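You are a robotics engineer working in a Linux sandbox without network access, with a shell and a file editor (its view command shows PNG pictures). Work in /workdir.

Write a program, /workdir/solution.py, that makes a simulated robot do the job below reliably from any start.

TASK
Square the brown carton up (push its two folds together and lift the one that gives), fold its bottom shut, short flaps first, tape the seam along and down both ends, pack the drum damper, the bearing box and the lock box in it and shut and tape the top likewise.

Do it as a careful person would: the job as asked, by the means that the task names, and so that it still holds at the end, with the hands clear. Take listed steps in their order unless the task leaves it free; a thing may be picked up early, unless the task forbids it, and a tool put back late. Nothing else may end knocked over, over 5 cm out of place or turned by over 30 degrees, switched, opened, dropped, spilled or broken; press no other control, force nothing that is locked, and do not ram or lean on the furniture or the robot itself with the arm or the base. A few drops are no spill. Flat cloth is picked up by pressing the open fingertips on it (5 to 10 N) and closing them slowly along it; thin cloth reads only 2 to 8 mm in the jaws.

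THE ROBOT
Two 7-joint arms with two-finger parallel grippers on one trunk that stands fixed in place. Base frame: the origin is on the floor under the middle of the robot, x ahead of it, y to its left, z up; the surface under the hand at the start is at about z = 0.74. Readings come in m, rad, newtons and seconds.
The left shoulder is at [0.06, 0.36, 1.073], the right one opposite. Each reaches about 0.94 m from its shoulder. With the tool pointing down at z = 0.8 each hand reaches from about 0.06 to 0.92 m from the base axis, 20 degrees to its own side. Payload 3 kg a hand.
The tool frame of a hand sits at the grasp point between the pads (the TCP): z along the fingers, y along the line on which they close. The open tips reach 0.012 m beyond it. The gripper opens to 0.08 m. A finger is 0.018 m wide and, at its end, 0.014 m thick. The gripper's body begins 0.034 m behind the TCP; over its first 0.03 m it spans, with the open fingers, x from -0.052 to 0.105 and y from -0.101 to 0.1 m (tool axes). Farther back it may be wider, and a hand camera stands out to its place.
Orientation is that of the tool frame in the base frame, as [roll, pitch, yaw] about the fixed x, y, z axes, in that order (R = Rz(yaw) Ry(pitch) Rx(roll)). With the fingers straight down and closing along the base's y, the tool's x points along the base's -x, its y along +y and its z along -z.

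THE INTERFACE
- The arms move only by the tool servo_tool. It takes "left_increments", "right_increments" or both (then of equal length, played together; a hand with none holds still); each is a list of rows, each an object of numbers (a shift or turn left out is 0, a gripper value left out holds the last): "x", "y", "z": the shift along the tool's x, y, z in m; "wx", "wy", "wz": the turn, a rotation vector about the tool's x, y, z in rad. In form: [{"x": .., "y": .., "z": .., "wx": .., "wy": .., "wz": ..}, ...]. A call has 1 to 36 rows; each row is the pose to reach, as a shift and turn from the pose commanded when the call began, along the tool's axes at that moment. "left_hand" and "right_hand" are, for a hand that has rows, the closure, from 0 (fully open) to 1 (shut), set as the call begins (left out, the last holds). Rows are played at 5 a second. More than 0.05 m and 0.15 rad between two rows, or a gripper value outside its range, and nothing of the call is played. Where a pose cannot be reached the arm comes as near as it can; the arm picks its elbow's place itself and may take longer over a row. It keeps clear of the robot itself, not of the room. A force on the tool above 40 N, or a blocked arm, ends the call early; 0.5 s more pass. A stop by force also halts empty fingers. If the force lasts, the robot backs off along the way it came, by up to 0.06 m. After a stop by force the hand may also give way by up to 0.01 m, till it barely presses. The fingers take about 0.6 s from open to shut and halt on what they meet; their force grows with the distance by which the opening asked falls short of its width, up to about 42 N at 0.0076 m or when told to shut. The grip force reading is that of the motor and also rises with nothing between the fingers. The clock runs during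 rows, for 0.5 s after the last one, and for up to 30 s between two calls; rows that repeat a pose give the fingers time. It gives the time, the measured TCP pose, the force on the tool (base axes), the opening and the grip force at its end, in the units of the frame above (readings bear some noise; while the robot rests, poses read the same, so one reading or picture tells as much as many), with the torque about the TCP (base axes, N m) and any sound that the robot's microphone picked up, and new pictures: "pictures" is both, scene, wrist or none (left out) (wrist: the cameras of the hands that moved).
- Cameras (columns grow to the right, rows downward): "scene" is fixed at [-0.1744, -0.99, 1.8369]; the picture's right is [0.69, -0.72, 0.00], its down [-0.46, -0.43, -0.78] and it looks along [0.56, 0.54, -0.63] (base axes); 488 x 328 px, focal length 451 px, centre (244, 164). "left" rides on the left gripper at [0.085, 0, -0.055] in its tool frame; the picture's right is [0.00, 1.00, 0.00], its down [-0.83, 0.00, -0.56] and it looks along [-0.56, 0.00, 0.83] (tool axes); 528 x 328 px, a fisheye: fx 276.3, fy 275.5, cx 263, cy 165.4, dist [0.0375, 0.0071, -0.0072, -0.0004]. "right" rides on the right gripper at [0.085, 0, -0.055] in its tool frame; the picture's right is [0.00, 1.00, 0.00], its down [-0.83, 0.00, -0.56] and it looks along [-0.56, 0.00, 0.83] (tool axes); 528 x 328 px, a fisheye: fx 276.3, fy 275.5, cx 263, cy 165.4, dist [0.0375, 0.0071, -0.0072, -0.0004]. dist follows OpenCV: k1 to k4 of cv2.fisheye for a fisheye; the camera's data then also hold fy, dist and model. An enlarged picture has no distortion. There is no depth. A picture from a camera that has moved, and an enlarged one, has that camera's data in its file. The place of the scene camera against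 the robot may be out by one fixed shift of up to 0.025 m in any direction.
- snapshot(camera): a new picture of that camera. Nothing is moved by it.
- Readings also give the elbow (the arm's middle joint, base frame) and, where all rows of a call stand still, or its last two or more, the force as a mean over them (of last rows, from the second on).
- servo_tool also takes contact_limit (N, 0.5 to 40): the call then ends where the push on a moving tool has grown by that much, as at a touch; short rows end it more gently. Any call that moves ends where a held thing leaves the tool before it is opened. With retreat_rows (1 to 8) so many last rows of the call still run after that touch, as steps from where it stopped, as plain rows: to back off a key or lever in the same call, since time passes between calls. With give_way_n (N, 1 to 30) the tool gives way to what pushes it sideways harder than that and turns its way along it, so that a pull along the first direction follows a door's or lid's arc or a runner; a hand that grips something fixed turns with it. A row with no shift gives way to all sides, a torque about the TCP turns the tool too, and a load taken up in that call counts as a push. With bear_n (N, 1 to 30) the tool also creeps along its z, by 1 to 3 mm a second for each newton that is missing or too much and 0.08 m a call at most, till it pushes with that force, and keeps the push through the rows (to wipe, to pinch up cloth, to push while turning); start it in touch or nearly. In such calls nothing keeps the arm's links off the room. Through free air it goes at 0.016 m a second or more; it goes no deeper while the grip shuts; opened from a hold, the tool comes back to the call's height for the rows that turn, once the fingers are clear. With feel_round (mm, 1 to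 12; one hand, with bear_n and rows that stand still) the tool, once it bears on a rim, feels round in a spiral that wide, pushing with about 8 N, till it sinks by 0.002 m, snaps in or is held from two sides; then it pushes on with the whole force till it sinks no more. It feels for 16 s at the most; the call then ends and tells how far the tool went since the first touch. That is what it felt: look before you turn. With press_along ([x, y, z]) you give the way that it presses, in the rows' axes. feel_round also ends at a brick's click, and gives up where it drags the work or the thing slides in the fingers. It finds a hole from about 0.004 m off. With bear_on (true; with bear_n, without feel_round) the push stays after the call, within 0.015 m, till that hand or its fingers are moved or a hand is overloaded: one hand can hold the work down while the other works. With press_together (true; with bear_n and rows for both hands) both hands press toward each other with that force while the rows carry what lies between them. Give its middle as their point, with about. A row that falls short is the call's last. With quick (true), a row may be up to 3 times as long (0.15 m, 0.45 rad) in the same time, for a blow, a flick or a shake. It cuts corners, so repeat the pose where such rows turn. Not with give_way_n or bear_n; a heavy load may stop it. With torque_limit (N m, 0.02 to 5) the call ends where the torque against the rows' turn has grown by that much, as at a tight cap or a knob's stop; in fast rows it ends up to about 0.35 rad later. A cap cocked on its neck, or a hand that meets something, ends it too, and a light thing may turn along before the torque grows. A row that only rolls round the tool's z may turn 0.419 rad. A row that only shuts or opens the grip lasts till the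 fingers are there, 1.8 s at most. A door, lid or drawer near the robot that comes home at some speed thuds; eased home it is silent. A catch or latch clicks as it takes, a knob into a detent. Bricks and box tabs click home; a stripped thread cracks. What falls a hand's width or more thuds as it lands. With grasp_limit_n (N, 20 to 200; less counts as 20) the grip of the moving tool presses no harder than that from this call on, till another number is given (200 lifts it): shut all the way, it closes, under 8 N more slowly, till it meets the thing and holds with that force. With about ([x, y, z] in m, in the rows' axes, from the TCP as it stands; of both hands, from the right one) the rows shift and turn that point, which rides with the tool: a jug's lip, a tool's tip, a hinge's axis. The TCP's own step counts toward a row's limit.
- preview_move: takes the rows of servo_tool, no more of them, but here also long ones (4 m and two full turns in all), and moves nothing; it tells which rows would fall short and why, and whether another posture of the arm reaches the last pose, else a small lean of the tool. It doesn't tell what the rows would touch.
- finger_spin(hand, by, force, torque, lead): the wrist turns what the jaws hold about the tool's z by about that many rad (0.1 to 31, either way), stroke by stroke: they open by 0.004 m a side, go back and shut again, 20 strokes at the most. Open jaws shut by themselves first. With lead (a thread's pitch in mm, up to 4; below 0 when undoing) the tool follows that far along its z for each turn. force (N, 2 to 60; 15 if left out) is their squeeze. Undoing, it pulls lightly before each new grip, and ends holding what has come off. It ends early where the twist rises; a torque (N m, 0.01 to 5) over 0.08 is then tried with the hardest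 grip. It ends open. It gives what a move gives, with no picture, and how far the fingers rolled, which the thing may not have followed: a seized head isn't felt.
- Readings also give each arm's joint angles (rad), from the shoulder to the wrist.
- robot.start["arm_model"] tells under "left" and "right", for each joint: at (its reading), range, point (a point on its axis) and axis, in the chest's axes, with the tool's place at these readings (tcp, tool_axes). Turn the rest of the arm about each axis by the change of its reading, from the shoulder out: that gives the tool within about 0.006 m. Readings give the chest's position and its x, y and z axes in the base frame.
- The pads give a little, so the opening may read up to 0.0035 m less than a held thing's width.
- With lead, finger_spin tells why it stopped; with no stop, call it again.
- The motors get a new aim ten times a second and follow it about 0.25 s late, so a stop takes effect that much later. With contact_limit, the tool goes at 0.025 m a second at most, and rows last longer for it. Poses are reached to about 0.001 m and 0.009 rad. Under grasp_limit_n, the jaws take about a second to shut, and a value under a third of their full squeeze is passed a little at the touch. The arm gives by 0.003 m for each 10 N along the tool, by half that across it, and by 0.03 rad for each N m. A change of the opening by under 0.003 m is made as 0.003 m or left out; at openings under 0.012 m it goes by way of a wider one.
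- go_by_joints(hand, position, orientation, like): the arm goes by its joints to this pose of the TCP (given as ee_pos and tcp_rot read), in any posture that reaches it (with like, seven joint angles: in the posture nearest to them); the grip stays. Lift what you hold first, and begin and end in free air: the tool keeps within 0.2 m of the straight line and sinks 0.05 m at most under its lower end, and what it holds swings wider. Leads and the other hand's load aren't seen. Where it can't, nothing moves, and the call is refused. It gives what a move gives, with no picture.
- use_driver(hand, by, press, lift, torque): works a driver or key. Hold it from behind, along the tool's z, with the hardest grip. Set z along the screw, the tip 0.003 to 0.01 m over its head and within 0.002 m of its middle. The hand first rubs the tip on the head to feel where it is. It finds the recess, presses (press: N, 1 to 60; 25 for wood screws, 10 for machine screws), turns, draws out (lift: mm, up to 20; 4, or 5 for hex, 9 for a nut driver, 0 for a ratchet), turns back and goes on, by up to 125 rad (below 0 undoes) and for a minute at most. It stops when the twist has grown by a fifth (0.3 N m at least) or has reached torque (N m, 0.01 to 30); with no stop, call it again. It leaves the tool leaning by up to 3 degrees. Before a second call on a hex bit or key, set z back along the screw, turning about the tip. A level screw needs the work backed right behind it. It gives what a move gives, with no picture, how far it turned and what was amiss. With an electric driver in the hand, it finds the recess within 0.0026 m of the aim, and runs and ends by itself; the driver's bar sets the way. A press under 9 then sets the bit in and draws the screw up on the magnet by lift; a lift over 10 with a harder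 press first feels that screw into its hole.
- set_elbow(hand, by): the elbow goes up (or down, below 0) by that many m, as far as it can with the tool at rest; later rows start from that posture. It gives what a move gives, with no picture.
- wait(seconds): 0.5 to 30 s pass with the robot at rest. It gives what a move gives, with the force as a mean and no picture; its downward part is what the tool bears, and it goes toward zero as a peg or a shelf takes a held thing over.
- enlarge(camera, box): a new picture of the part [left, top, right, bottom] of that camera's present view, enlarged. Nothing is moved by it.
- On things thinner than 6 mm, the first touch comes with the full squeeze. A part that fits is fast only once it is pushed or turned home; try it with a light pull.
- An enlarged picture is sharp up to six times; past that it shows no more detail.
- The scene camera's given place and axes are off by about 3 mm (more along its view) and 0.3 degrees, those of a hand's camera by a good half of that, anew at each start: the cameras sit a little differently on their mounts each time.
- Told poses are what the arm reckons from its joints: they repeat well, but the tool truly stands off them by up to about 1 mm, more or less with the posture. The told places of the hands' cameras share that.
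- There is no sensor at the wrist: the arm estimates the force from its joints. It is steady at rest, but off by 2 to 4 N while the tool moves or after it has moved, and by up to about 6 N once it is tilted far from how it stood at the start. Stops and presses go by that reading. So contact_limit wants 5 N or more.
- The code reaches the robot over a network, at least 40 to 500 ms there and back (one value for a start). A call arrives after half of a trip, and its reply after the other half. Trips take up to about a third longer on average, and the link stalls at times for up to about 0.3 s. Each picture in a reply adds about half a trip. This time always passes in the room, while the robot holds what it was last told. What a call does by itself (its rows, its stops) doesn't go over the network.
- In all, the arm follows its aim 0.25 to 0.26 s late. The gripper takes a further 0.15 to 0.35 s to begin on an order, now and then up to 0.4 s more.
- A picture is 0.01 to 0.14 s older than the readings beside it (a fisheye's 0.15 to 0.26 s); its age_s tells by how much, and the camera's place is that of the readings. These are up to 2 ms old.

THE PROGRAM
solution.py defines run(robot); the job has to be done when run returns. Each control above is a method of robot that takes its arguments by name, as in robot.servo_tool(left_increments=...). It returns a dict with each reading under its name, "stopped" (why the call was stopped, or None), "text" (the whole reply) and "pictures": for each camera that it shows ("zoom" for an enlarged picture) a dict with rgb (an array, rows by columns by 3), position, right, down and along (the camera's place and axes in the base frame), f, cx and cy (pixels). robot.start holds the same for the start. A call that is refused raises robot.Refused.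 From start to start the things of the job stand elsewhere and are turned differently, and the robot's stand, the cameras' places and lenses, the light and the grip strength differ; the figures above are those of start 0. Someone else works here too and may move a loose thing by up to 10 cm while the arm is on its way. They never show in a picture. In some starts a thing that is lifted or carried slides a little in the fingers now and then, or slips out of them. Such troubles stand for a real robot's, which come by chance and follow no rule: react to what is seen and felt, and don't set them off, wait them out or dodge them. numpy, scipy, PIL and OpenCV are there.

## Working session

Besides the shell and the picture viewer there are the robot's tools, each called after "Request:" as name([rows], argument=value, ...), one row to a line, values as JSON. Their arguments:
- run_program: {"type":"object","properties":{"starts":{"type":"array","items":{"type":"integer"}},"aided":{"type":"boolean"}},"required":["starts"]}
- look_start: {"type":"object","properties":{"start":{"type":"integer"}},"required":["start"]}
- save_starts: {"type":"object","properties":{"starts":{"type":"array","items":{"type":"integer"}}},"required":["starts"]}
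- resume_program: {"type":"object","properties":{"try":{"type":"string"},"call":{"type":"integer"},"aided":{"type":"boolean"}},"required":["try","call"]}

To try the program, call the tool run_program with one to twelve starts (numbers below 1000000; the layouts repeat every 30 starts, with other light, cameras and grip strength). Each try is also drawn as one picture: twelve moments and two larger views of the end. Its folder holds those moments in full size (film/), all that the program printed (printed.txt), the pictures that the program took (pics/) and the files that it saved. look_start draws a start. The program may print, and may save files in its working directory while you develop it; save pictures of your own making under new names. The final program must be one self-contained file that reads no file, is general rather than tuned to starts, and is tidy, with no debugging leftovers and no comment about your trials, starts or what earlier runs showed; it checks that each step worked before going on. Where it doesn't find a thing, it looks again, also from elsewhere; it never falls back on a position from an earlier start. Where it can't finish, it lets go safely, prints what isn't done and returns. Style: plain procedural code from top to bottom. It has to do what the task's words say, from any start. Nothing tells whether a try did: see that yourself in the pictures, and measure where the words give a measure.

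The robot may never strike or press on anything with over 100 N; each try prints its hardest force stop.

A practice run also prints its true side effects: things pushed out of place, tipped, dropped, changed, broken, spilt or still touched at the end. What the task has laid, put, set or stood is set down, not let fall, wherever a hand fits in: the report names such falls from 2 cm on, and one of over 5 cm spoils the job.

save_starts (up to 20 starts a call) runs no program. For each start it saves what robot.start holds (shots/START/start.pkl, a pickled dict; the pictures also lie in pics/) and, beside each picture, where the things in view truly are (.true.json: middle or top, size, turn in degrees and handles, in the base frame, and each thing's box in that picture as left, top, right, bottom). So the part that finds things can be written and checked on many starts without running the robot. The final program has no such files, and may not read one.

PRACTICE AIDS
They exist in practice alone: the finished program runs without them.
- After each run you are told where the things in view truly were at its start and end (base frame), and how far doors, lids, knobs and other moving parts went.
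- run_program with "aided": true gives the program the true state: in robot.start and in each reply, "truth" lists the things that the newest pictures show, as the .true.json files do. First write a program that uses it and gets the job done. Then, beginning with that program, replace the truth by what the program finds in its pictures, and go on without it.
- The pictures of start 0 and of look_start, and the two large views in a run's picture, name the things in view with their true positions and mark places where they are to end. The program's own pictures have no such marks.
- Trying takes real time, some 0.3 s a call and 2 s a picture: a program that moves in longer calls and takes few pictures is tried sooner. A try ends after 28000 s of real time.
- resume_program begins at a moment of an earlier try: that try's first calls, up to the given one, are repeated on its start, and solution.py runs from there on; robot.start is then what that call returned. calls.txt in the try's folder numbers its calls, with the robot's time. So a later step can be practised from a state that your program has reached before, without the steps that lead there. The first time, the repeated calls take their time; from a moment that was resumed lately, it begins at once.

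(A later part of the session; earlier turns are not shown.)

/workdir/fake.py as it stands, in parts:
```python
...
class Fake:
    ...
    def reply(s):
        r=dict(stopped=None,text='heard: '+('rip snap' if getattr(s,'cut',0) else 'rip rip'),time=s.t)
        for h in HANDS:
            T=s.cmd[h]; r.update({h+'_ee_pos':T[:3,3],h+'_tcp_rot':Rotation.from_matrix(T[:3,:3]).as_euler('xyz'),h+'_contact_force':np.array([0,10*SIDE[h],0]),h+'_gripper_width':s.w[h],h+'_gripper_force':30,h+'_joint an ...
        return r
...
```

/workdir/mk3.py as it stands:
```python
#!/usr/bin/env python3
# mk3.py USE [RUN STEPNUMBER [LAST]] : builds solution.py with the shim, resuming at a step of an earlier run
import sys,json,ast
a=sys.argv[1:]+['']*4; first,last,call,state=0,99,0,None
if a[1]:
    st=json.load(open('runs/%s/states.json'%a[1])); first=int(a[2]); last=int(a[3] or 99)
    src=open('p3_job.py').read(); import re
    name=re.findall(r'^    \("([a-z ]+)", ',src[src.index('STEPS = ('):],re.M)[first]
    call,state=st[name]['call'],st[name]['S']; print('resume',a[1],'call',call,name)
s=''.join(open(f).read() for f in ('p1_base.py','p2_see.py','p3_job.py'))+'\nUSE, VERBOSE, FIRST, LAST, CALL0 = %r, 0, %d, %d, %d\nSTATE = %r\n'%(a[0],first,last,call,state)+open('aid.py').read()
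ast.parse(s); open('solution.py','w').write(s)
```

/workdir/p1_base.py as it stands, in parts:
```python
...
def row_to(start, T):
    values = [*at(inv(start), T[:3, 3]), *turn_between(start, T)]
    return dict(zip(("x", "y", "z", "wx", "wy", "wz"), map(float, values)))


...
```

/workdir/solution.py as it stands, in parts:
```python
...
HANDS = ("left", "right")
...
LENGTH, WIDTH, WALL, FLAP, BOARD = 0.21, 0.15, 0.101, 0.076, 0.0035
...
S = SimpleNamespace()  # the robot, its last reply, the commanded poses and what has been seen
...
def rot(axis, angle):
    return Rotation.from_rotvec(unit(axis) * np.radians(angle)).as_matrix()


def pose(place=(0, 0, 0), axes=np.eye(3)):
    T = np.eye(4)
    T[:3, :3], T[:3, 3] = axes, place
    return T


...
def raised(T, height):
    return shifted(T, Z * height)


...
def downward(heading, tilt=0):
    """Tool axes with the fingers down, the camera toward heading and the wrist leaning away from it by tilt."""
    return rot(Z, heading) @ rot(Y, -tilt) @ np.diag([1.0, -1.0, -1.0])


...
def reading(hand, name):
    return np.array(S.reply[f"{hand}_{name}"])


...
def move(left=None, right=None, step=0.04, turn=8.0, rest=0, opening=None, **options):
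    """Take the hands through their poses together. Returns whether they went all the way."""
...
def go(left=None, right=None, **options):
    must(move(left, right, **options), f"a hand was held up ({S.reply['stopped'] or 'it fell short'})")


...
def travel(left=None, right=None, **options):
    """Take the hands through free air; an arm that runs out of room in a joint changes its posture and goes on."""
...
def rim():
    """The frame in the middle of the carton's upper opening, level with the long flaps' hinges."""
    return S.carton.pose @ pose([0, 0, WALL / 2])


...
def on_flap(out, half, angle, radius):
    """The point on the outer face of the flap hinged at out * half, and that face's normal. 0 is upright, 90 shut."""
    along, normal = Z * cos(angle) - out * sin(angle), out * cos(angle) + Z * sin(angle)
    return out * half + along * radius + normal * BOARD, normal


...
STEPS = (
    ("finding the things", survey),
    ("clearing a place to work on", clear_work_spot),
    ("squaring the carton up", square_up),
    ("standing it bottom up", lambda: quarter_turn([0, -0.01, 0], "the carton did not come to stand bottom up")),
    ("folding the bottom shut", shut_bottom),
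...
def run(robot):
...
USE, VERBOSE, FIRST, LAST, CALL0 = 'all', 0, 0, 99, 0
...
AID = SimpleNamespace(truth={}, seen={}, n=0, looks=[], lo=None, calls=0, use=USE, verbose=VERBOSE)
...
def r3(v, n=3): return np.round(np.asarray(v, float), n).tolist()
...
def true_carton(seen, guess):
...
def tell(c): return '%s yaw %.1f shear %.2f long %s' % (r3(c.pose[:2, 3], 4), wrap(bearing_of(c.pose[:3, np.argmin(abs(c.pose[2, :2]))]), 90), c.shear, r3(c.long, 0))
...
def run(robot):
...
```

```bash
cd /workdir && grep -E "^(270|271|272|273)" runs/049_start19/calls.txt | cut -c1-600; ls runs/049_start19/ runs/049_start19/film; grep -E "fold_short" runs/048_start*/moves.txt runs/047_start*/moves.txt | cut -c1-260
```

```text
270 587.1 s servo_tool
271 588.8 s servo_tool
272 594.0 s servo_tool
273 595.2 s servo_tool
runs/049_start19/:
calls.txt
film
film.png
looks.json
moves.txt
pics
printed.txt
seen.txt
solution.py
states.json

runs/049_start19/film:
00_0s.png
01_27s.png
02_60s.png
03_85s.png
04_109s.png
05_140s.png
06_188s.png
07_234s.png
08_301s.png
09_376s.png
10_492s.png
11_599s.png
runs/048_start1/moves.txt:#260 t524 fold_short_flaps:695 l [0.4764, -0.0335, 0.9532] F[1.0, 2.0, -1.0] w0.0798 r [0.7432, -0.1235, 0.9724] F[-1.0, 0.0, -0.0] w0.0799
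runs/048_start1/moves.txt:#261 t526 fold_short_flaps:696 l [0.4764, -0.0336, 0.8937] F[0.0, 0.0, 1.0] w0.0798 r [0.743, -0.1235, 0.9125] F[-1.0, 0.0, -1.0] w0.0799
runs/048_start1/moves.txt:#262 t533 fold_short_flaps:697 l [0.568, -0.034, 0.845] F[-0.0, 2.0, 1.0] w0.0798 r [0.662, -0.1228, 0.8572] F[1.0, -0.0, 3.0] w0.0800
runs/048_start1/moves.txt:#263 t535 fold_short_flaps:698 l [0.5269, 0.0358, 0.9449] F[1.0, 1.0, -0.0] w0.0798
runs/048_start4/moves.txt:#237 t460 fold_short_flaps:695 l [0.4751, -0.032, 0.9514] F[-1.0, -0.0, -0.0] w0.0797 r [0.7423, -0.1264, 0.9716] F[-0.0, 1.0, -2.0] w0.0799
runs/048_start4/moves.txt:#238 t461 fold_short_flaps:696 l [0.4754, -0.0318, 0.8912] F[-1.0, 1.0, 2.0] w0.0797 r [0.7428, -0.1254, 0.9112] F[-1.0, -1.0, 0.0] w0.0799
runs/048_start4/moves.txt:#239 t468 fold_short_flaps:697 l [0.5671, -0.0336, 0.8439] F[-1.0, -1.0, 3.0] w0.0797 r [0.6611, -0.1238, 0.8557] F[1.0, 1.0, 2.0] w0.0799
runs/048_start4/moves.txt:#240 t470 fold_short_flaps:698 l [0.5263, 0.0367, 0.9429] F[1.0, -2.0, -0.0] w0.0797
runs/048_start7/moves.txt:#301 t542 fold_short_flaps:695 l [0.4868, -0.0331, 0.952] F[0.0, 1.0, -0.0] w0.0795 r [0.7519, -0.1256, 0.9717] F[-1.0, -2.0, 2.0] w0.0798
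runs/048_start7/moves.txt:#302 t543 fold_short_flaps:696 l [0.4861, -0.0329, 0.8922] F[-1.0, 1.0, 0.0] w0.0795 r [0.7522, -0.1254, 0.9117] F[-0.0, -0.0, 1.0] w0.0798
runs/048_start7/moves.txt:#303 t550 fold_short_flaps:697 l [0.5779, -0.0345, 0.844] F[-1.0, -1.0, 2.0] w0.0795 r [0.6709, -0.125, 0.8563] F[2.0, -0.0, 5.0] w0.0800
runs/048_start7/moves.txt:#304 t552 fold_short_flaps:698 l [0.5377, 0.0363, 0.9423] F[1.0, -1.0, -0.0] w0.0795
runs/047_start1/moves.txt:#290 t576 fold_short_flaps:695 l [0.4743, -0.0319, 0.9537] F[-1.0, 2.0, -1.0] w0.0799 r [0.7343, -0.1379, 0.971] F[-0.0, -0.0, -1.0] w0.0799
runs/047_start1/moves.txt:#291 t577 fold_short_flaps:696 l [0.4741, -0.0327, 0.8934] F[-1.0, 0.0, -1.0] w0.0799 r [0.7347, -0.1383, 0.9119] F[-2.0, 1.0, -1.0] w0.0799
runs/047_start1/moves.txt:#292 t584 fold_short_flaps:697 l [0.5651, -0.0382, 0.8451] F[-2.0, -1.0, 3.0] w0.0799 r [0.653, -0.133, 0.857] F[0.0, 0.0, 2.0] w0.0800
runs/047_start1/moves.txt:#293 t587 fold_short_flaps:698 l [0.5251, 0.0324, 0.9446] F[1.0, -1.0, -2.0] w0.0799
runs/047_start12/moves.txt:#297 t555 fold_short_flaps:695 l [0.4782, -0.033, 0.9532] F[0.0, 0.0, 1.0] w0.0800 r [0.7451, -0.1267, 0.9707] F[0.0, -2.0, 2.0] w0.0800
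runs/047_start12/moves.txt:#298 t556 fold_short_flaps:696 l [0.4781, -0.0326, 0.8933] F[-1.0, 2.0, 1.0] w0.0800 r [0.7443, -0.127, 0.9104] F[-0.0, -1.0, 2.0] w0.0800
runs/047_start12/moves.txt:#299 t563 fold_short_flaps:697 l [0.5693, -0.034, 0.8444] F[0.0, 2.0, 3.0] w0.0800 r [0.6635, -0.1258, 0.8557] F[2.0, -0.0, 6.0] w0.0800
runs/047_start12/moves.txt:#300 t565 fold_short_flaps:698 l [0.5288, 0.0365, 0.944] F[1.0, 2.0, -0.0] w0.0800
runs/047_start2/moves.txt:#270 t488 fold_short_flaps:695 l [0.4725, -0.0301, 0.9543] F[-2.0, 1.0, 0.0] w0.0797 r [0.7387, -0.1249, 0.971] F[1.0, 0.0, 0.0] w0.0799
runs/047_start2/moves.txt:#271 t489 fold_short_flaps:696 l [0.4717, -0.0303, 0.8939] F[-2.0, -2.0, 0.0] w0.0797 r [0.7389, -0.1251, 0.9108] F[2.0, -2.0, 0.0] w0.0799
runs/047_start2/moves.txt:#272 t496 fold_short_flaps:697 l [0.5636, -0.0314, 0.8449] F[-1.0, -1.0, -0.0] w0.0797 r [0.6577, -0.1229, 0.8567] F[2.0, -0.0, 3.0] w0.0799
runs/047_start2/moves.txt:#273 t498 fold_short_flaps:698 l [0.5236, 0.0388, 0.9449] F[-0.0, -1.0, -1.0] w0.0797
runs/047_start4/moves.txt:#261 t496 fold_short_flaps:695 l [0.4937, -0.0307, 0.9532] F[1.0, -1.0, -0.0] w0.0797 r [0.7597, -0.1258, 0.9705] F[0.0, 0.0, -2.0] w0.0799
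runs/047_start4/moves.txt:#262 t497 fold_short_flaps:696 l [0.4938, -0.0307, 0.893] F[-2.0, -0.0, 0.0] w0.0797 r [0.7593, -0.1256, 0.9115] F[-1.0, 1.0, 0.0] w0.0799
runs/047_start4/moves.txt:#263 t504 fold_short_flaps:697 l [0.5847, -0.0331, 0.8452] F[-2.0, -2.0, 4.0] w0.0797 r [0.6784, -0.1238, 0.8572] F[2.0, 0.0, 2.0] w0.0799
runs/047_start4/moves.txt:#264 t506 fold_short_flaps:698 l [0.5449, 0.0368, 0.9448] F[-0.0, -0.0, 1.0] w0.0797
```

View /workdir/runs/049_start19/film.png

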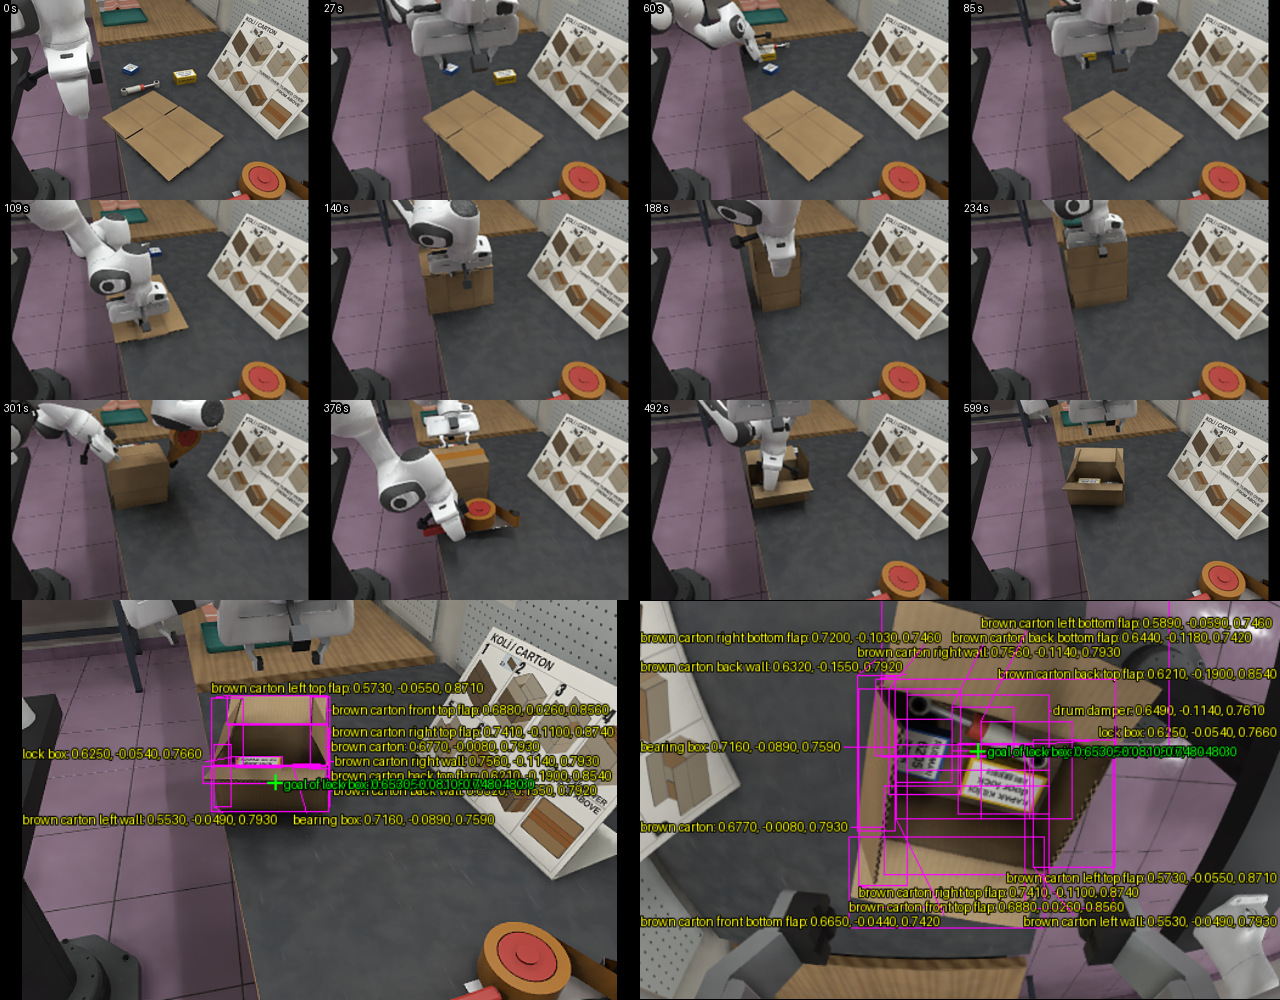

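```bash
cd /workdir && cat > mkx.py <<'E'
#!/usr/bin/env python3
# mkx.py USE RUN STEP file.py : resume at a step and run experiment() from file.py in place of the steps
import sys,subprocess
subprocess.run(['python3','mk3.py',*sys.argv[1:4]])
s=open('solution.py').read()
s+='\n'+open(sys.argv[4]).read()+'\nSTEPS = STEPS[:FIRST] + (("experiment", experiment),)\n'
open('solution.py','w').write(s)
E
cat > x1.py <<'E'
def truth_now():
    AID.seen = {}; S.robot.snapshot(camera='scene')
    c = true_carton(AID.seen, S.carton)
    return (tell(c) + c.note[18:45]) if c else None
def experiment():
    S.left_edge = 0.38
    def holder(angle, out=0.0):
        place = on_flap(X, LENGTH / 2, angle, 0.06)[0] - BOARD * Z
        return rim() @ pose(place + [out - 0.04, -0.045, 0.012], downward(-90))
    def pusher(angle, out=0.0):
        place = on_flap(-X, LENGTH / 2, angle, 0.056)[0] - BOARD * Z
        lean, behind = rot(Y, -15), np.interp(angle, (75, 90), (0.054, 0.04))
        return rim() @ pose(place + [-out, 0.045, 0] - lean @ X * behind, lean @ downward(90)) @ pose([0, 0, -0.012])
    travel(raised(pusher(0, 0.018), 0.06), raised(holder(0, 0.018), 0.06), opening={hand: 0.08 for hand in HANDS})
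    go(pusher(0, 0.018), holder(0, 0.018), step=0.02)
    for a, b in zip((0, 15, 35, 55, 72, 85, 90, 90), (0, 15, 30, 40, 50, 62, 75, 90)):
        ok = move(pusher(a), holder(b), step=0.006, rest=2)
        print(a, b, ok, r3(reading('left', 'contact_force'), 0), r3(reading('right', 'contact_force'), 0), r3(reading('left', 'joint angles'), 2), r3(reading('right', 'joint angles'), 2), truth_now())
        if not ok: print([l for l in S.reply['text'].split('\n') if 'arm' in l]); break
E
python3 mkx.py all 049_start19 11 x1.py
```

```text
resume 049_start19 call 269 folding the top shut
```

Request:
resume_program(try="049_start19", call=269, aided=true)

```text
start 19: the program ran to its end; ended at 603 s after 14 calls; force stops 0; side effects: wj carton left top is still touched; wj carton right top is still touched; drum damper was let fall 2 cm into its place; bearing box was let fall 3 cm into its place; picture: runs/050_start19/film.png
truly, at the start (base frame, m): brown carton middle [0.653, -0.234, 0.742], turned -64.0 degrees; drum damper middle [0.67, -0.067, 0.753], turned 6.0 degrees; brown carton inside top [0.613, -0.254, 0.818], turned -64.0 degrees; bearing box middle [0.657, 0.088, 0.752], turned -50.0 degrees; lock box middle [0.87, -0.05, 0.759], turned -1.0 degrees; brown carton back bottom flap middle [0.639, -0.408, 0.751], turned to 0.0 degrees (shut 90.0, open 0.0); brown carton front bottom flap middle [0.573, -0.273, 0.742], turned to 0.0 degrees (shut 90.0, open 0.0); brown carton right bottom flap middle [0.655, -0.433, 0.744], turned to -0.0 degrees (shut 90.0, open 0.0); brown carton left bottom flap middle [0.563, -0.244, 0.748], turned to 0.0 degrees (shut 90.0, open 0.0); brown carton back wall middle [0.718, -0.369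, 0.751], turned to 178.0 degrees (shut 90.0, open 0.0); brown carton right wall middle [0.732, -0.396, 0.744], turned to 2.0 degrees (shut 90.0, open 0.0); brown carton left wall middle [0.639, -0.207, 0.748], turned to 2.0 degrees (shut 90.0, open 0.0); brown carton back top flap middle [0.798, -0.33, 0.751], turned to 0.0 degrees (shut 90.0, open 0.0); brown carton front top flap middle [0.732, -0.195, 0.742], turned to 0.0 degrees (shut 90.0, open 0.0); brown carton left top flap middle [0.716, -0.17, 0.748], turned to 0.0 degrees (shut 90.0, open 0.0)
truly, at the end (base frame, m): brown carton middle [0.658, -0.005, 0.793], turned -3.0 degrees; drum damper middle [0.658, -0.114, 0.761], turned -13.0 degrees; brown carton inside top [0.654, -0.081, 0.748], turned -3.0 degrees; bearing box middle [0.717, -0.073, 0.759], turned 86.0 degrees; lock box middle [0.62, -0.063, 0.766], turned -3.0 degrees; brown carton left top flap middle [0.584, -0.077, 0.853], turned to 69.4 degrees (shut 90.0, open 0.0); brown carton right top flap middle [0.731, -0.086, 0.862], turned to 53.3 degrees (shut 90.0, open 0.0); brown carton left wall middle [0.549, -0.076, 0.793], turned to 88.7 degrees (shut 90.0, open 0.0); brown carton back top flap middle [0.651, -0.195, 0.855], turned to -72.4 degrees (shut 90.0, open 0.0); brown carton back wall middle [0.653, -0.158, 0.793], turned to 91.3 degrees (shut 90.0, open 0.0); brown carton front top flap middle [0.66, 0.031, 0.856], turned to -70.6 degrees (shut 90.0, open 0.0); brown carton left bottom flap middle [0.587, -0.077, 0.746], turned to 89.7 degrees (shut 90.0, open 0.0); brown carton right wall middle [0.762, -0.087, 0.793], turned to 88.7 degrees (shut 90.0, open 0.0); brown carton back bottom flap middle [0.655, -0.12, 0.742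], turned to 89.8 degrees (shut 90.0, open 0.0); brown carton right bottom flap middle [0.724, -0.086, 0.746], turned to 89.7 degrees (shut 90.0, open 0.0); brown carton front bottom flap middle [0.656, -0.043, 0.742], turned to 90.0 degrees (shut 90.0, open 0.0)
truly, parts that move: brown carton back bottom flap turns from 90 (shut) to 0 (open) degrees: 0 at the start, -0.2 to 90.1 on the way, 89.8 at the end; brown carton front bottom flap turns from 90 (shut) to 0 (open) degrees: 0 at the start, 0 to 90.3 on the way, 90 at the end; brown carton right bottom flap turns from 90 (shut) to 0 (open) degrees: -0 at the start, -0 to 118.7 on the way, 89.7 at the end; brown carton left bottom flap turns from 90 (shut) to 0 (open) degrees: 0 at the start, 0 to 117.3 on the way, 89.7 at the end; brown carton back wall turns from 90 (shut) to 0 (open) degrees: 178 at the start, 45 to 178 on the way, 91.3 at the end; brown carton right wall turns from 90 (shut) to 0 (open) degrees: 2 at the start, 2 to 135 on the way, 88.7 at the end; brown carton left wall turns from 90 (shut) to 0 (open) degrees: 2 at the start, 2 to 135 on the way, 88.7 at the end; brown carton back top flap turns from 90 (shut) to 0 (open) degrees: 0 at the start, -133 to 4.6 on the way, -72.4 at the end
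0 0 True [-2.0, -0.0, 1.0] [1.0, 2.0, -0.0] [0.52, 0.31, 0.22, 2.22, -0.54, 0.46, -0.42] [0.16, 0.66, 0.22, 1.55, -0.17, 0.96, -1.11] [0.654, -0.0802] yaw -1.3 shear -0.02 long [-71.0, -72.0]short [3.1, 0.8] other [90.
15 15 True [-4.0, 3.0, 0.0] [6.0, -1.0, -0.0] [0.51, 0.34, 0.21, 2.18, -0.53, 0.48, -0.44] [0.15, 0.61, 0.23, 1.63, -0.17, 0.92, -1.1] [0.6548, -0.0808] yaw -2.3 shear -0.02 long [-71.0, -72.0]short [15.6, 14.5] other [9
35 30 True [-6.0, 3.0, 2.0] [5.0, 0.0, 1.0] [0.5, 0.39, 0.2, 2.13, -0.53, 0.48, -0.46] [0.15, 0.58, 0.23, 1.7, -0.17, 0.88, -1.09] [0.6552, -0.0815] yaw -2.8 shear -0.02 long [-71.0, -72.0]short [34.8, 28.9] other [9
55 40 True [-5.0, 3.0, 3.0] [6.0, 1.0, 2.0] [0.5, 0.44, 0.19, 2.09, -0.55, 0.46, -0.47] [0.15, 0.56, 0.23, 1.74, -0.17, 0.86, -1.08] [0.6553, -0.0817] yaw -2.8 shear -0.02 long [-71.0, -72.0]short [53.8, 39.0] other [9
72 50 True [-3.0, 2.0, 3.0] [5.0, 2.0, 2.0] [0.5, 0.48, 0.17, 2.06, -0.56, 0.45, -0.46] [0.16, 0.55, 0.23, 1.78, -0.17, 0.83, -1.07] [0.6555, -0.0814] yaw -3.0 shear -0.02 long [-71.0, -72.0]short [69.5, 48.8] other [9
85 62 False [-3.0, 2.0, 3.0] [2.0, -0.0, 3.0] [0.5, 0.48, 0.17, 2.06, -0.56, 0.44, -0.46] [-0.12, 0.62, 0.55, 1.78, -0.42, 0.86, -0.92] [0.6555, -0.0815] yaw -3.0 shear -0.02 long [-71.0, -72.0]short [69.4, 53.2] other [9
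['left hand out of reach, approached as far as the arm can: row 1 (row 1: the arm would meet the other arm; short by 0.005 m and 0.0 rad)']
The carton is packed and taped at the bottom and the top.
```

```bash
cd /workdir && cat > x1.py <<'E'
def experiment():
    S.left_edge = 0.38
    def holder(angle, out=0.0, y=0.045, side=0):
        place = on_flap(X, LENGTH / 2, angle, 0.06)[0] - BOARD * Z
        return rim() @ pose(place + [out - 0.04, -y, 0], downward(-90, -side)) @ pose([0, 0, -0.012])
    def pusher(angle, out=0.0, y=0.045, side=0, back=15):
        place = on_flap(-X, LENGTH / 2, angle, 0.056)[0] - BOARD * Z
        lean, behind = rot(Y, -back), np.interp(angle, (75, 90), (0.054, 0.04))
        return rim() @ pose(place + [-out, y, 0] - lean @ X * behind, lean @ downward(90, -side)) @ pose([0, 0, -0.012])
    travel(raised(pusher(0, 0.018), 0.06), raised(holder(0, 0.018), 0.06), opening={hand: 0.08 for hand in HANDS})
    for back, ls, rs in ((15, 0, 0), (22, 0, 0), (15, 8, 0), (15, 0, 8), (15, 8, 8), (8, 8, 8)):
        out = []
        for y in (0.05, 0.047, 0.045, 0.042, 0.038, 0.034):
            L = [pusher(a, 0, y, ls, back) for a in (0, 15, 35, 55, 72, 78, 85, 90, 90)]; R = [holder(a, 0, y, rs) for a in (0, 15, 30, 40, 50, 56, 62, 75, 90)]
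            r = S.robot.preview_move(left_increments=[row_to(S.aim['left'], T) for T in L], right_increments=[row_to(S.aim['right'], T) for T in R])
            m = re.findall(r'row (\d+): the arm would meet', r['text'])
            out.append((y, m[:4]))
            if y == 0.042 and back == 15 and not ls and not rs: print(r['text'][:600])
        print(back, ls, rs, out)
E
python3 mkx.py all 049_start19 11 x1.py
```

```text
resume 049_start19 call 269 folding the top shut
```

Request:
resume_program(try="049_start19", call=269, aided=true)

```text
start 19: the program ran to its end; ended at 599 s after 37 calls; force stops 0; side effects: drum damper was let fall 2 cm into its place; bearing box was let fall 3 cm into its place; picture: runs/051_start19/film.png
truly, at the start (base frame, m): brown carton middle [0.653, -0.234, 0.742], turned -64.0 degrees; drum damper middle [0.67, -0.067, 0.753], turned 6.0 degrees; brown carton inside top [0.613, -0.254, 0.818], turned -64.0 degrees; bearing box middle [0.657, 0.088, 0.752], turned -50.0 degrees; lock box middle [0.87, -0.05, 0.759], turned -1.0 degrees; brown carton back bottom flap middle [0.639, -0.408, 0.751], turned to 0.0 degrees (shut 90.0, open 0.0); brown carton front bottom flap middle [0.573, -0.273, 0.742], turned to 0.0 degrees (shut 90.0, open 0.0); brown carton right bottom flap middle [0.655, -0.433, 0.744], turned to -0.0 degrees (shut 90.0, open 0.0); brown carton left bottom flap middle [0.563, -0.244, 0.748], turned to 0.0 degrees (shut 90.0, open 0.0); brown carton back wall middle [0.718, -0.369, 0.751], turned to 178.0 degrees (shut 90.0, open 0.0); brown carton right wall middle [0.732, -0.396, 0.744], turned to 2.0 degrees (shut 90.0, open 0.0); brown carton left wall middle [0.639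, -0.207, 0.748], turned to 2.0 degrees (shut 90.0, open 0.0); brown carton back top flap middle [0.798, -0.33, 0.751], turned to 0.0 degrees (shut 90.0, open 0.0); brown carton front top flap middle [0.732, -0.195, 0.742], turned to 0.0 degrees (shut 90.0, open 0.0); brown carton left top flap middle [0.716, -0.17, 0.748], turned to 0.0 degrees (shut 90.0, open 0.0)
truly, at the end (base frame, m): brown carton middle [0.654, -0.003, 0.793], turned -1.0 degrees; drum damper middle [0.658, -0.113, 0.761], turned -11.0 degrees; brown carton inside top [0.652, -0.08, 0.748], turned -1.0 degrees; bearing box middle [0.716, -0.07, 0.76], turned 88.0 degrees; lock box middle [0.618, -0.062, 0.766], turned -2.0 degrees; brown carton right top flap middle [0.761, -0.083, 0.878], turned to 0.0 degrees (shut 90.0, open 0.0); brown carton left top flap middle [0.547, -0.078, 0.878], turned to 0.1 degrees (shut 90.0, open 0.0); brown carton back top flap middle [0.653, -0.194, 0.854], turned to -72.4 degrees (shut 90.0, open 0.0); brown carton left wall middle [0.547, -0.078, 0.793], turned to 88.6 degrees (shut 90.0, open 0.0); brown carton right wall middle [0.761, -0.083, 0.793], turned to 88.6 degrees (shut 90.0, open 0.0); brown carton back wall middle [0.654, -0.157, 0.792], turned to 91.4 degrees (shut 90.0, open 0.0); brown carton front top flap middle [0.655, 0.032, 0.856], turned to -70.7 degrees (shut 90.0, open 0.0); brown carton right bottom flap middle [0.723, -0.082, 0.746], turned to 89.7 degrees (shut 90.0, open 0.0); brown carton left bottom flap middle [0.585, -0.078, 0.746], turned to 89.7 degrees (shut 90.0, open 0.0); brown carton back bottom flap middle [0.655, -0.119, 0.742], turned to 89.7 degrees (shut 90.0, open 0.0); brown carton front bottom flap middle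 [0.653, -0.041, 0.742], turned to 90.0 degrees (shut 90.0, open 0.0)
truly, parts that move: brown carton back bottom flap turns from 90 (shut) to 0 (open) degrees: 0 at the start, 0 to 89.7 on the way, 89.7 at the end; brown carton front bottom flap turns from 90 (shut) to 0 (open) degrees: 0 at the start, 0 to 90 on the way, 90 at the end; brown carton right bottom flap turns from 90 (shut) to 0 (open) degrees: -0 at the start, -0 to 89.7 on the way, 89.7 at the end; brown carton left bottom flap turns from 90 (shut) to 0 (open) degrees: 0 at the start, 0 to 89.7 on the way, 89.7 at the end; brown carton back wall turns from 90 (shut) to 0 (open) degrees: 178 at the start, 91.4 to 178 on the way, 91.4 at the end; brown carton right wall turns from 90 (shut) to 0 (open) degrees: 2 at the start, 2 to 88.6 on the way, 88.6 at the end; brown carton left wall turns from 90 (shut) to 0 (open) degrees: 2 at the start, 2 to 88.6 on the way, 88.6 at the end; brown carton back top flap turns from 90 (shut) to 0 (open) degrees: 0 at the start, -72.4 to 0 on the way, -72.4 at the end
every row is in reach
15 0 0 [(0.05, ['7']), (0.047, []), (0.045, []), (0.042, []), (0.038, []), (0.034, ['4'])]
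22 0 0 [(0.05, []), (0.047, []), (0.045, []), (0.042, []), (0.038, []), (0.034, ['7'])]
15 8 0 [(0.05, []), (0.047, []), (0.045, []), (0.042, []), (0.038, []), (0.034, ['7'])]
15 0 8 [(0.05, []), (0.047, []), (0.045, []), (0.042, []), (0.038, []), (0.034, [])]
15 8 8 [(0.05, []), (0.047, []), (0.045, []), (0.042, []), (0.038, []), (0.034, [])]
8 8 8 [(0.05, []), (0.047, []), (0.045, []), (0.042, []), (0.038, []), (0.034, [])]
The carton is packed and taped at the bottom and the top.
```

```bash
cd /workdir && python3 - <<'E'
s=open('x1.py').read()
s=s[:s.index('    for back, ls, rs in')]+'''    A = np.interp(np.linspace(2, 7, 34), range(8), (0, 15, 35, 55, 72, 85, 90, 90)); B = np.interp(np.linspace(2, 7, 34), range(8), (0, 15, 30, 40, 50, 62, 75, 90))
    for back, ls, rs in ((15, 0, 0), (22, 0, 0), (15, 8, 0), (15, 0, 8), (15, 6, 6), (15, 10, 10)):
        out = []
        for y in (0.055, 0.05, 0.047, 0.045, 0.042, 0.038, 0.034, 0.03):
            L = [pusher(a, 0, y, ls, back) for a in A]; R = [holder(a, 0, y, rs) for a in B]
            r = S.robot.preview_move(left_increments=[row_to(S.aim['left'], T) for T in L], right_increments=[row_to(S.aim['right'], T) for T in R])
            m = re.findall(r'row (\\d+): the arm would meet', r['text'])
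            out.append((y, ' '.join(m[:6])))
            if y == 0.03 and back == 15 and not ls and not rs: print(r['text'][:600])
        print(back, ls, rs, out)
'''
open('x1.py','w').write(s)
E
python3 mkx.py all 049_start19 11 x1.py
```

```text
resume 049_start19 call 269 folding the top shut
```

Request:
resume_program(try="049_start19", call=269, aided=true)

```text
start 19: the program ran to its end; ended at 603 s after 49 calls; force stops 0; side effects: drum damper was let fall 2 cm into its place; bearing box was let fall 3 cm into its place; picture: runs/052_start19/film.png
truly, at the start (base frame, m): brown carton middle [0.653, -0.234, 0.742], turned -64.0 degrees; drum damper middle [0.67, -0.067, 0.753], turned 6.0 degrees; brown carton inside top [0.613, -0.254, 0.818], turned -64.0 degrees; bearing box middle [0.657, 0.088, 0.752], turned -50.0 degrees; lock box middle [0.87, -0.05, 0.759], turned -1.0 degrees; brown carton back bottom flap middle [0.639, -0.408, 0.751], turned to 0.0 degrees (shut 90.0, open 0.0); brown carton front bottom flap middle [0.573, -0.273, 0.742], turned to 0.0 degrees (shut 90.0, open 0.0); brown carton right bottom flap middle [0.655, -0.433, 0.744], turned to -0.0 degrees (shut 90.0, open 0.0); brown carton left bottom flap middle [0.563, -0.244, 0.748], turned to 0.0 degrees (shut 90.0, open 0.0); brown carton back wall middle [0.718, -0.369, 0.751], turned to 178.0 degrees (shut 90.0, open 0.0); brown carton right wall middle [0.732, -0.396, 0.744], turned to 2.0 degrees (shut 90.0, open 0.0); brown carton left wall middle [0.639, -0.207, 0.748], turned to 2.0 degrees (shut 90.0, open 0.0); brown carton back top flap middle [0.798, -0.33, 0.751], turned to 0.0 degrees (shut 90.0, open 0.0); brown carton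 front top flap middle [0.732, -0.195, 0.742], turned to 0.0 degrees (shut 90.0, open 0.0); brown carton left top flap middle [0.716, -0.17, 0.748], turned to 0.0 degrees (shut 90.0, open 0.0)
truly, at the end (base frame, m): brown carton middle [0.654, -0.003, 0.793], turned -1.0 degrees; drum damper middle [0.658, -0.113, 0.761], turned -11.0 degrees; brown carton inside top [0.652, -0.08, 0.748], turned -1.0 degrees; bearing box middle [0.716, -0.07, 0.76], turned 88.0 degrees; lock box middle [0.618, -0.062, 0.766], turned -2.0 degrees; brown carton right top flap middle [0.761, -0.083, 0.878], turned to 0.0 degrees (shut 90.0, open 0.0); brown carton left top flap middle [0.547, -0.078, 0.878], turned to 0.1 degrees (shut 90.0, open 0.0); brown carton back top flap middle [0.653, -0.194, 0.854], turned to -72.4 degrees (shut 90.0, open 0.0); brown carton left wall middle [0.547, -0.078, 0.793], turned to 88.6 degrees (shut 90.0, open 0.0); brown carton right wall middle [0.761, -0.083, 0.793], turned to 88.6 degrees (shut 90.0, open 0.0); brown carton back wall middle [0.654, -0.157, 0.792], turned to 91.4 degrees (shut 90.0, open 0.0); brown carton front top flap middle [0.655, 0.032, 0.856], turned to -70.7 degrees (shut 90.0, open 0.0); brown carton right bottom flap middle [0.723, -0.082, 0.746], turned to 89.7 degrees (shut 90.0, open 0.0); brown carton left bottom flap middle [0.585, -0.078, 0.746], turned to 89.7 degrees (shut 90.0, open 0.0); brown carton back bottom flap middle [0.655, -0.119, 0.742], turned to 89.7 degrees (shut 90.0, open 0.0); brown carton front bottom flap middle [0.653, -0.041, 0.742], turned to 90.0 degrees (shut 90.0, open 0.0)
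truly, parts that move: brown carton back bottom flap turns from 90 (shut) to 0 (open) degrees: 0 at the start, 0 to 89.7 on the way, 89.7 at the end; brown carton front bottom flap turns from 90 (shut) to 0 (open) degrees: 0 at the start, 0 to 90 on the way, 90 at the end; brown carton right bottom flap turns from 90 (shut) to 0 (open) degrees: -0 at the start, -0 to 89.7 on the way, 89.7 at the end; brown carton left bottom flap turns from 90 (shut) to 0 (open) degrees: 0 at the start, 0 to 89.7 on the way, 89.7 at the end; brown carton back wall turns from 90 (shut) to 0 (open) degrees: 178 at the start, 91.4 to 178 on the way, 91.4 at the end; brown carton right wall turns from 90 (shut) to 0 (open) degrees: 2 at the start, 2 to 88.6 on the way, 88.6 at the end; brown carton left wall turns from 90 (shut) to 0 (open) degrees: 2 at the start, 2 to 88.6 on the way, 88.6 at the end; brown carton back top flap turns from 90 (shut) to 0 (open) degrees: 0 at the start, -72.4 to 0 on the way, -72.4 at the end
every row is in reach
15 0 0 [(0.055, ''), (0.05, ''), (0.047, ''), (0.045, ''), (0.042, ''), (0.038, ''), (0.034, ''), (0.03, '')]
22 0 0 [(0.055, ''), (0.05, ''), (0.047, ''), (0.045, ''), (0.042, ''), (0.038, ''), (0.034, ''), (0.03, '')]
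15 8 0 [(0.055, ''), (0.05, ''), (0.047, ''), (0.045, ''), (0.042, ''), (0.038, ''), (0.034, ''), (0.03, '')]
15 0 8 [(0.055, ''), (0.05, ''), (0.047, ''), (0.045, ''), (0.042, ''), (0.038, ''), (0.034, ''), (0.03, '')]
15 6 6 [(0.055, ''), (0.05, ''), (0.047, ''), (0.045, ''), (0.042, ''), (0.038, ''), (0.034, ''), (0.03, '')]
15 10 10 [(0.055, ''), (0.05, ''), (0.047, ''), (0.045, ''), (0.042, ''), (0.038, ''), (0.034, ''), (0.03, '')]
The carton is packed and taped at the bottom and the top.
```

```bash
cd /workdir && python3 - <<'E'
s=open('x1.py').read()
s=s[:s.index('    A = np.interp')]+'''    go(pusher(0, 0.018), holder(0, 0.018), step=0.02)
    ok = move([pusher(a) for a in (0, 15, 35, 55, 72, 85, 90, 90)], [holder(a) for a in (0, 15, 30, 40, 50, 62, 75, 90)], step=0.006, rest=2)
    print(ok, [l for l in S.reply['text'].split('\\n') if 'arm' in l])
    def pv(L, R=None):
        k = dict(left_increments=[row_to(S.aim['left'], L)])
        if R is not None: k['right_increments'] = [row_to(S.aim['right'], R)]
        t = S.robot.preview_move(**k)['text']
        return '.' if t.startswith('every') else 'X'
    print(''.join(pv(pusher(a)) for a in np.linspace(72, 90, 19)))
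    print(''.join(pv(pusher(a), holder(50 + (a - 72) * 12 / 13)) for a in np.linspace(72, 90, 19)))
    ok = move([pusher(a) for a in (81, 85, 90, 90)], [holder(a) for a in (58, 62, 75, 90)], step=0.012, rest=2)
    print(ok, [l for l in S.reply['text'].split('\\n') if 'arm' in l])
'''
open('x1.py','w').write(s)
E
python3 mkx.py all 049_start19 11 x1.py
```

```text
resume 049_start19 call 269 folding the top shut
```

Request:
resume_program(try="049_start19", call=269, aided=true)

```text
start 19: the program ran to its end; ended at 609 s after 42 calls; force stops 0; side effects: wj carton left top is still touched; wj carton right top is still touched; drum damper was let fall 2 cm into its place; bearing box was let fall 3 cm into its place; picture: runs/053_start19/film.png
truly, at the start (base frame, m): brown carton middle [0.653, -0.234, 0.742], turned -64.0 degrees; drum damper middle [0.67, -0.067, 0.753], turned 6.0 degrees; brown carton inside top [0.613, -0.254, 0.818], turned -64.0 degrees; bearing box middle [0.657, 0.088, 0.752], turned -50.0 degrees; lock box middle [0.87, -0.05, 0.759], turned -1.0 degrees; brown carton back bottom flap middle [0.639, -0.408, 0.751], turned to 0.0 degrees (shut 90.0, open 0.0); brown carton front bottom flap middle [0.573, -0.273, 0.742], turned to 0.0 degrees (shut 90.0, open 0.0); brown carton right bottom flap middle [0.655, -0.433, 0.744], turned to -0.0 degrees (shut 90.0, open 0.0); brown carton left bottom flap middle [0.563, -0.244, 0.748], turned to 0.0 degrees (shut 90.0, open 0.0); brown carton back wall middle [0.718, -0.369, 0.751], turned to 178.0 degrees (shut 90.0, open 0.0); brown carton right wall middle [0.732, -0.396, 0.744], turned to 2.0 degrees (shut 90.0, open 0.0); brown carton left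 wall middle [0.639, -0.207, 0.748], turned to 2.0 degrees (shut 90.0, open 0.0); brown carton back top flap middle [0.798, -0.33, 0.751], turned to 0.0 degrees (shut 90.0, open 0.0); brown carton front top flap middle [0.732, -0.195, 0.742], turned to 0.0 degrees (shut 90.0, open 0.0); brown carton left top flap middle [0.716, -0.17, 0.748], turned to 0.0 degrees (shut 90.0, open 0.0)
truly, at the end (base frame, m): brown carton middle [0.66, -0.005, 0.792], turned -4.0 degrees; drum damper middle [0.659, -0.115, 0.761], turned -14.0 degrees; brown carton inside top [0.655, -0.082, 0.748], turned -4.0 degrees; bearing box middle [0.718, -0.075, 0.759], turned 86.0 degrees; lock box middle [0.621, -0.063, 0.766], turned -4.0 degrees; brown carton left top flap middle [0.588, -0.077, 0.84], turned to 88.9 degrees (shut 90.0, open 0.0); brown carton left wall middle [0.55, -0.075, 0.792], turned to 88.7 degrees (shut 90.0, open 0.0); brown carton back top flap middle [0.651, -0.195, 0.855], turned to -72.4 degrees (shut 90.0, open 0.0); brown carton back wall middle [0.653, -0.159, 0.792], turned to 91.3 degrees (shut 90.0, open 0.0); brown carton right top flap middle [0.725, -0.087, 0.84], turned to 88.8 degrees (shut 90.0, open 0.0); brown carton left bottom flap middle [0.588, -0.077, 0.745], turned to 89.7 degrees (shut 90.0, open 0.0); brown carton back bottom flap middle [0.655, -0.121, 0.742], turned to 90.0 degrees (shut 90.0, open 0.0); brown carton front top flap middle [0.662, 0.031, 0.856], turned to -70.6 degrees (shut 90.0, open 0.0); brown carton right wall middle [0.763, -0.089, 0.792], turned to 88.7 degrees (shut 90.0, open 0.0); brown carton right bottom flap middle [0.725, -0.087, 0.745], turned to 89.7 degrees (shut 90.0, open 0.0); brown carton front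 bottom flap middle [0.657, -0.043, 0.742], turned to 90.0 degrees (shut 90.0, open 0.0)
truly, parts that move: brown carton back bottom flap turns from 90 (shut) to 0 (open) degrees: 0 at the start, 0 to 90 on the way, 90 at the end; brown carton front bottom flap turns from 90 (shut) to 0 (open) degrees: 0 at the start, 0 to 90 on the way, 90 at the end; brown carton right bottom flap turns from 90 (shut) to 0 (open) degrees: -0 at the start, -0 to 89.7 on the way, 89.7 at the end; brown carton left bottom flap turns from 90 (shut) to 0 (open) degrees: 0 at the start, 0 to 89.7 on the way, 89.7 at the end; brown carton back wall turns from 90 (shut) to 0 (open) degrees: 178 at the start, 91.3 to 178 on the way, 91.3 at the end; brown carton right wall turns from 90 (shut) to 0 (open) degrees: 2 at the start, 2 to 88.7 on the way, 88.7 at the end; brown carton left wall turns from 90 (shut) to 0 (open) degrees: 2 at the start, 2 to 88.7 on the way, 88.7 at the end; brown carton back top flap turns from 90 (shut) to 0 (open) degrees: 0 at the start, -72.4 to 0 on the way, -72.4 at the end
False ['left hand out of reach, approached as far as the arm can: row 19 (row 19: the arm would meet the other arm; short by 0.005 m and 0.0 rad)']
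...................
................XXX
True []
The carton is packed and taped at the bottom and the top.
```

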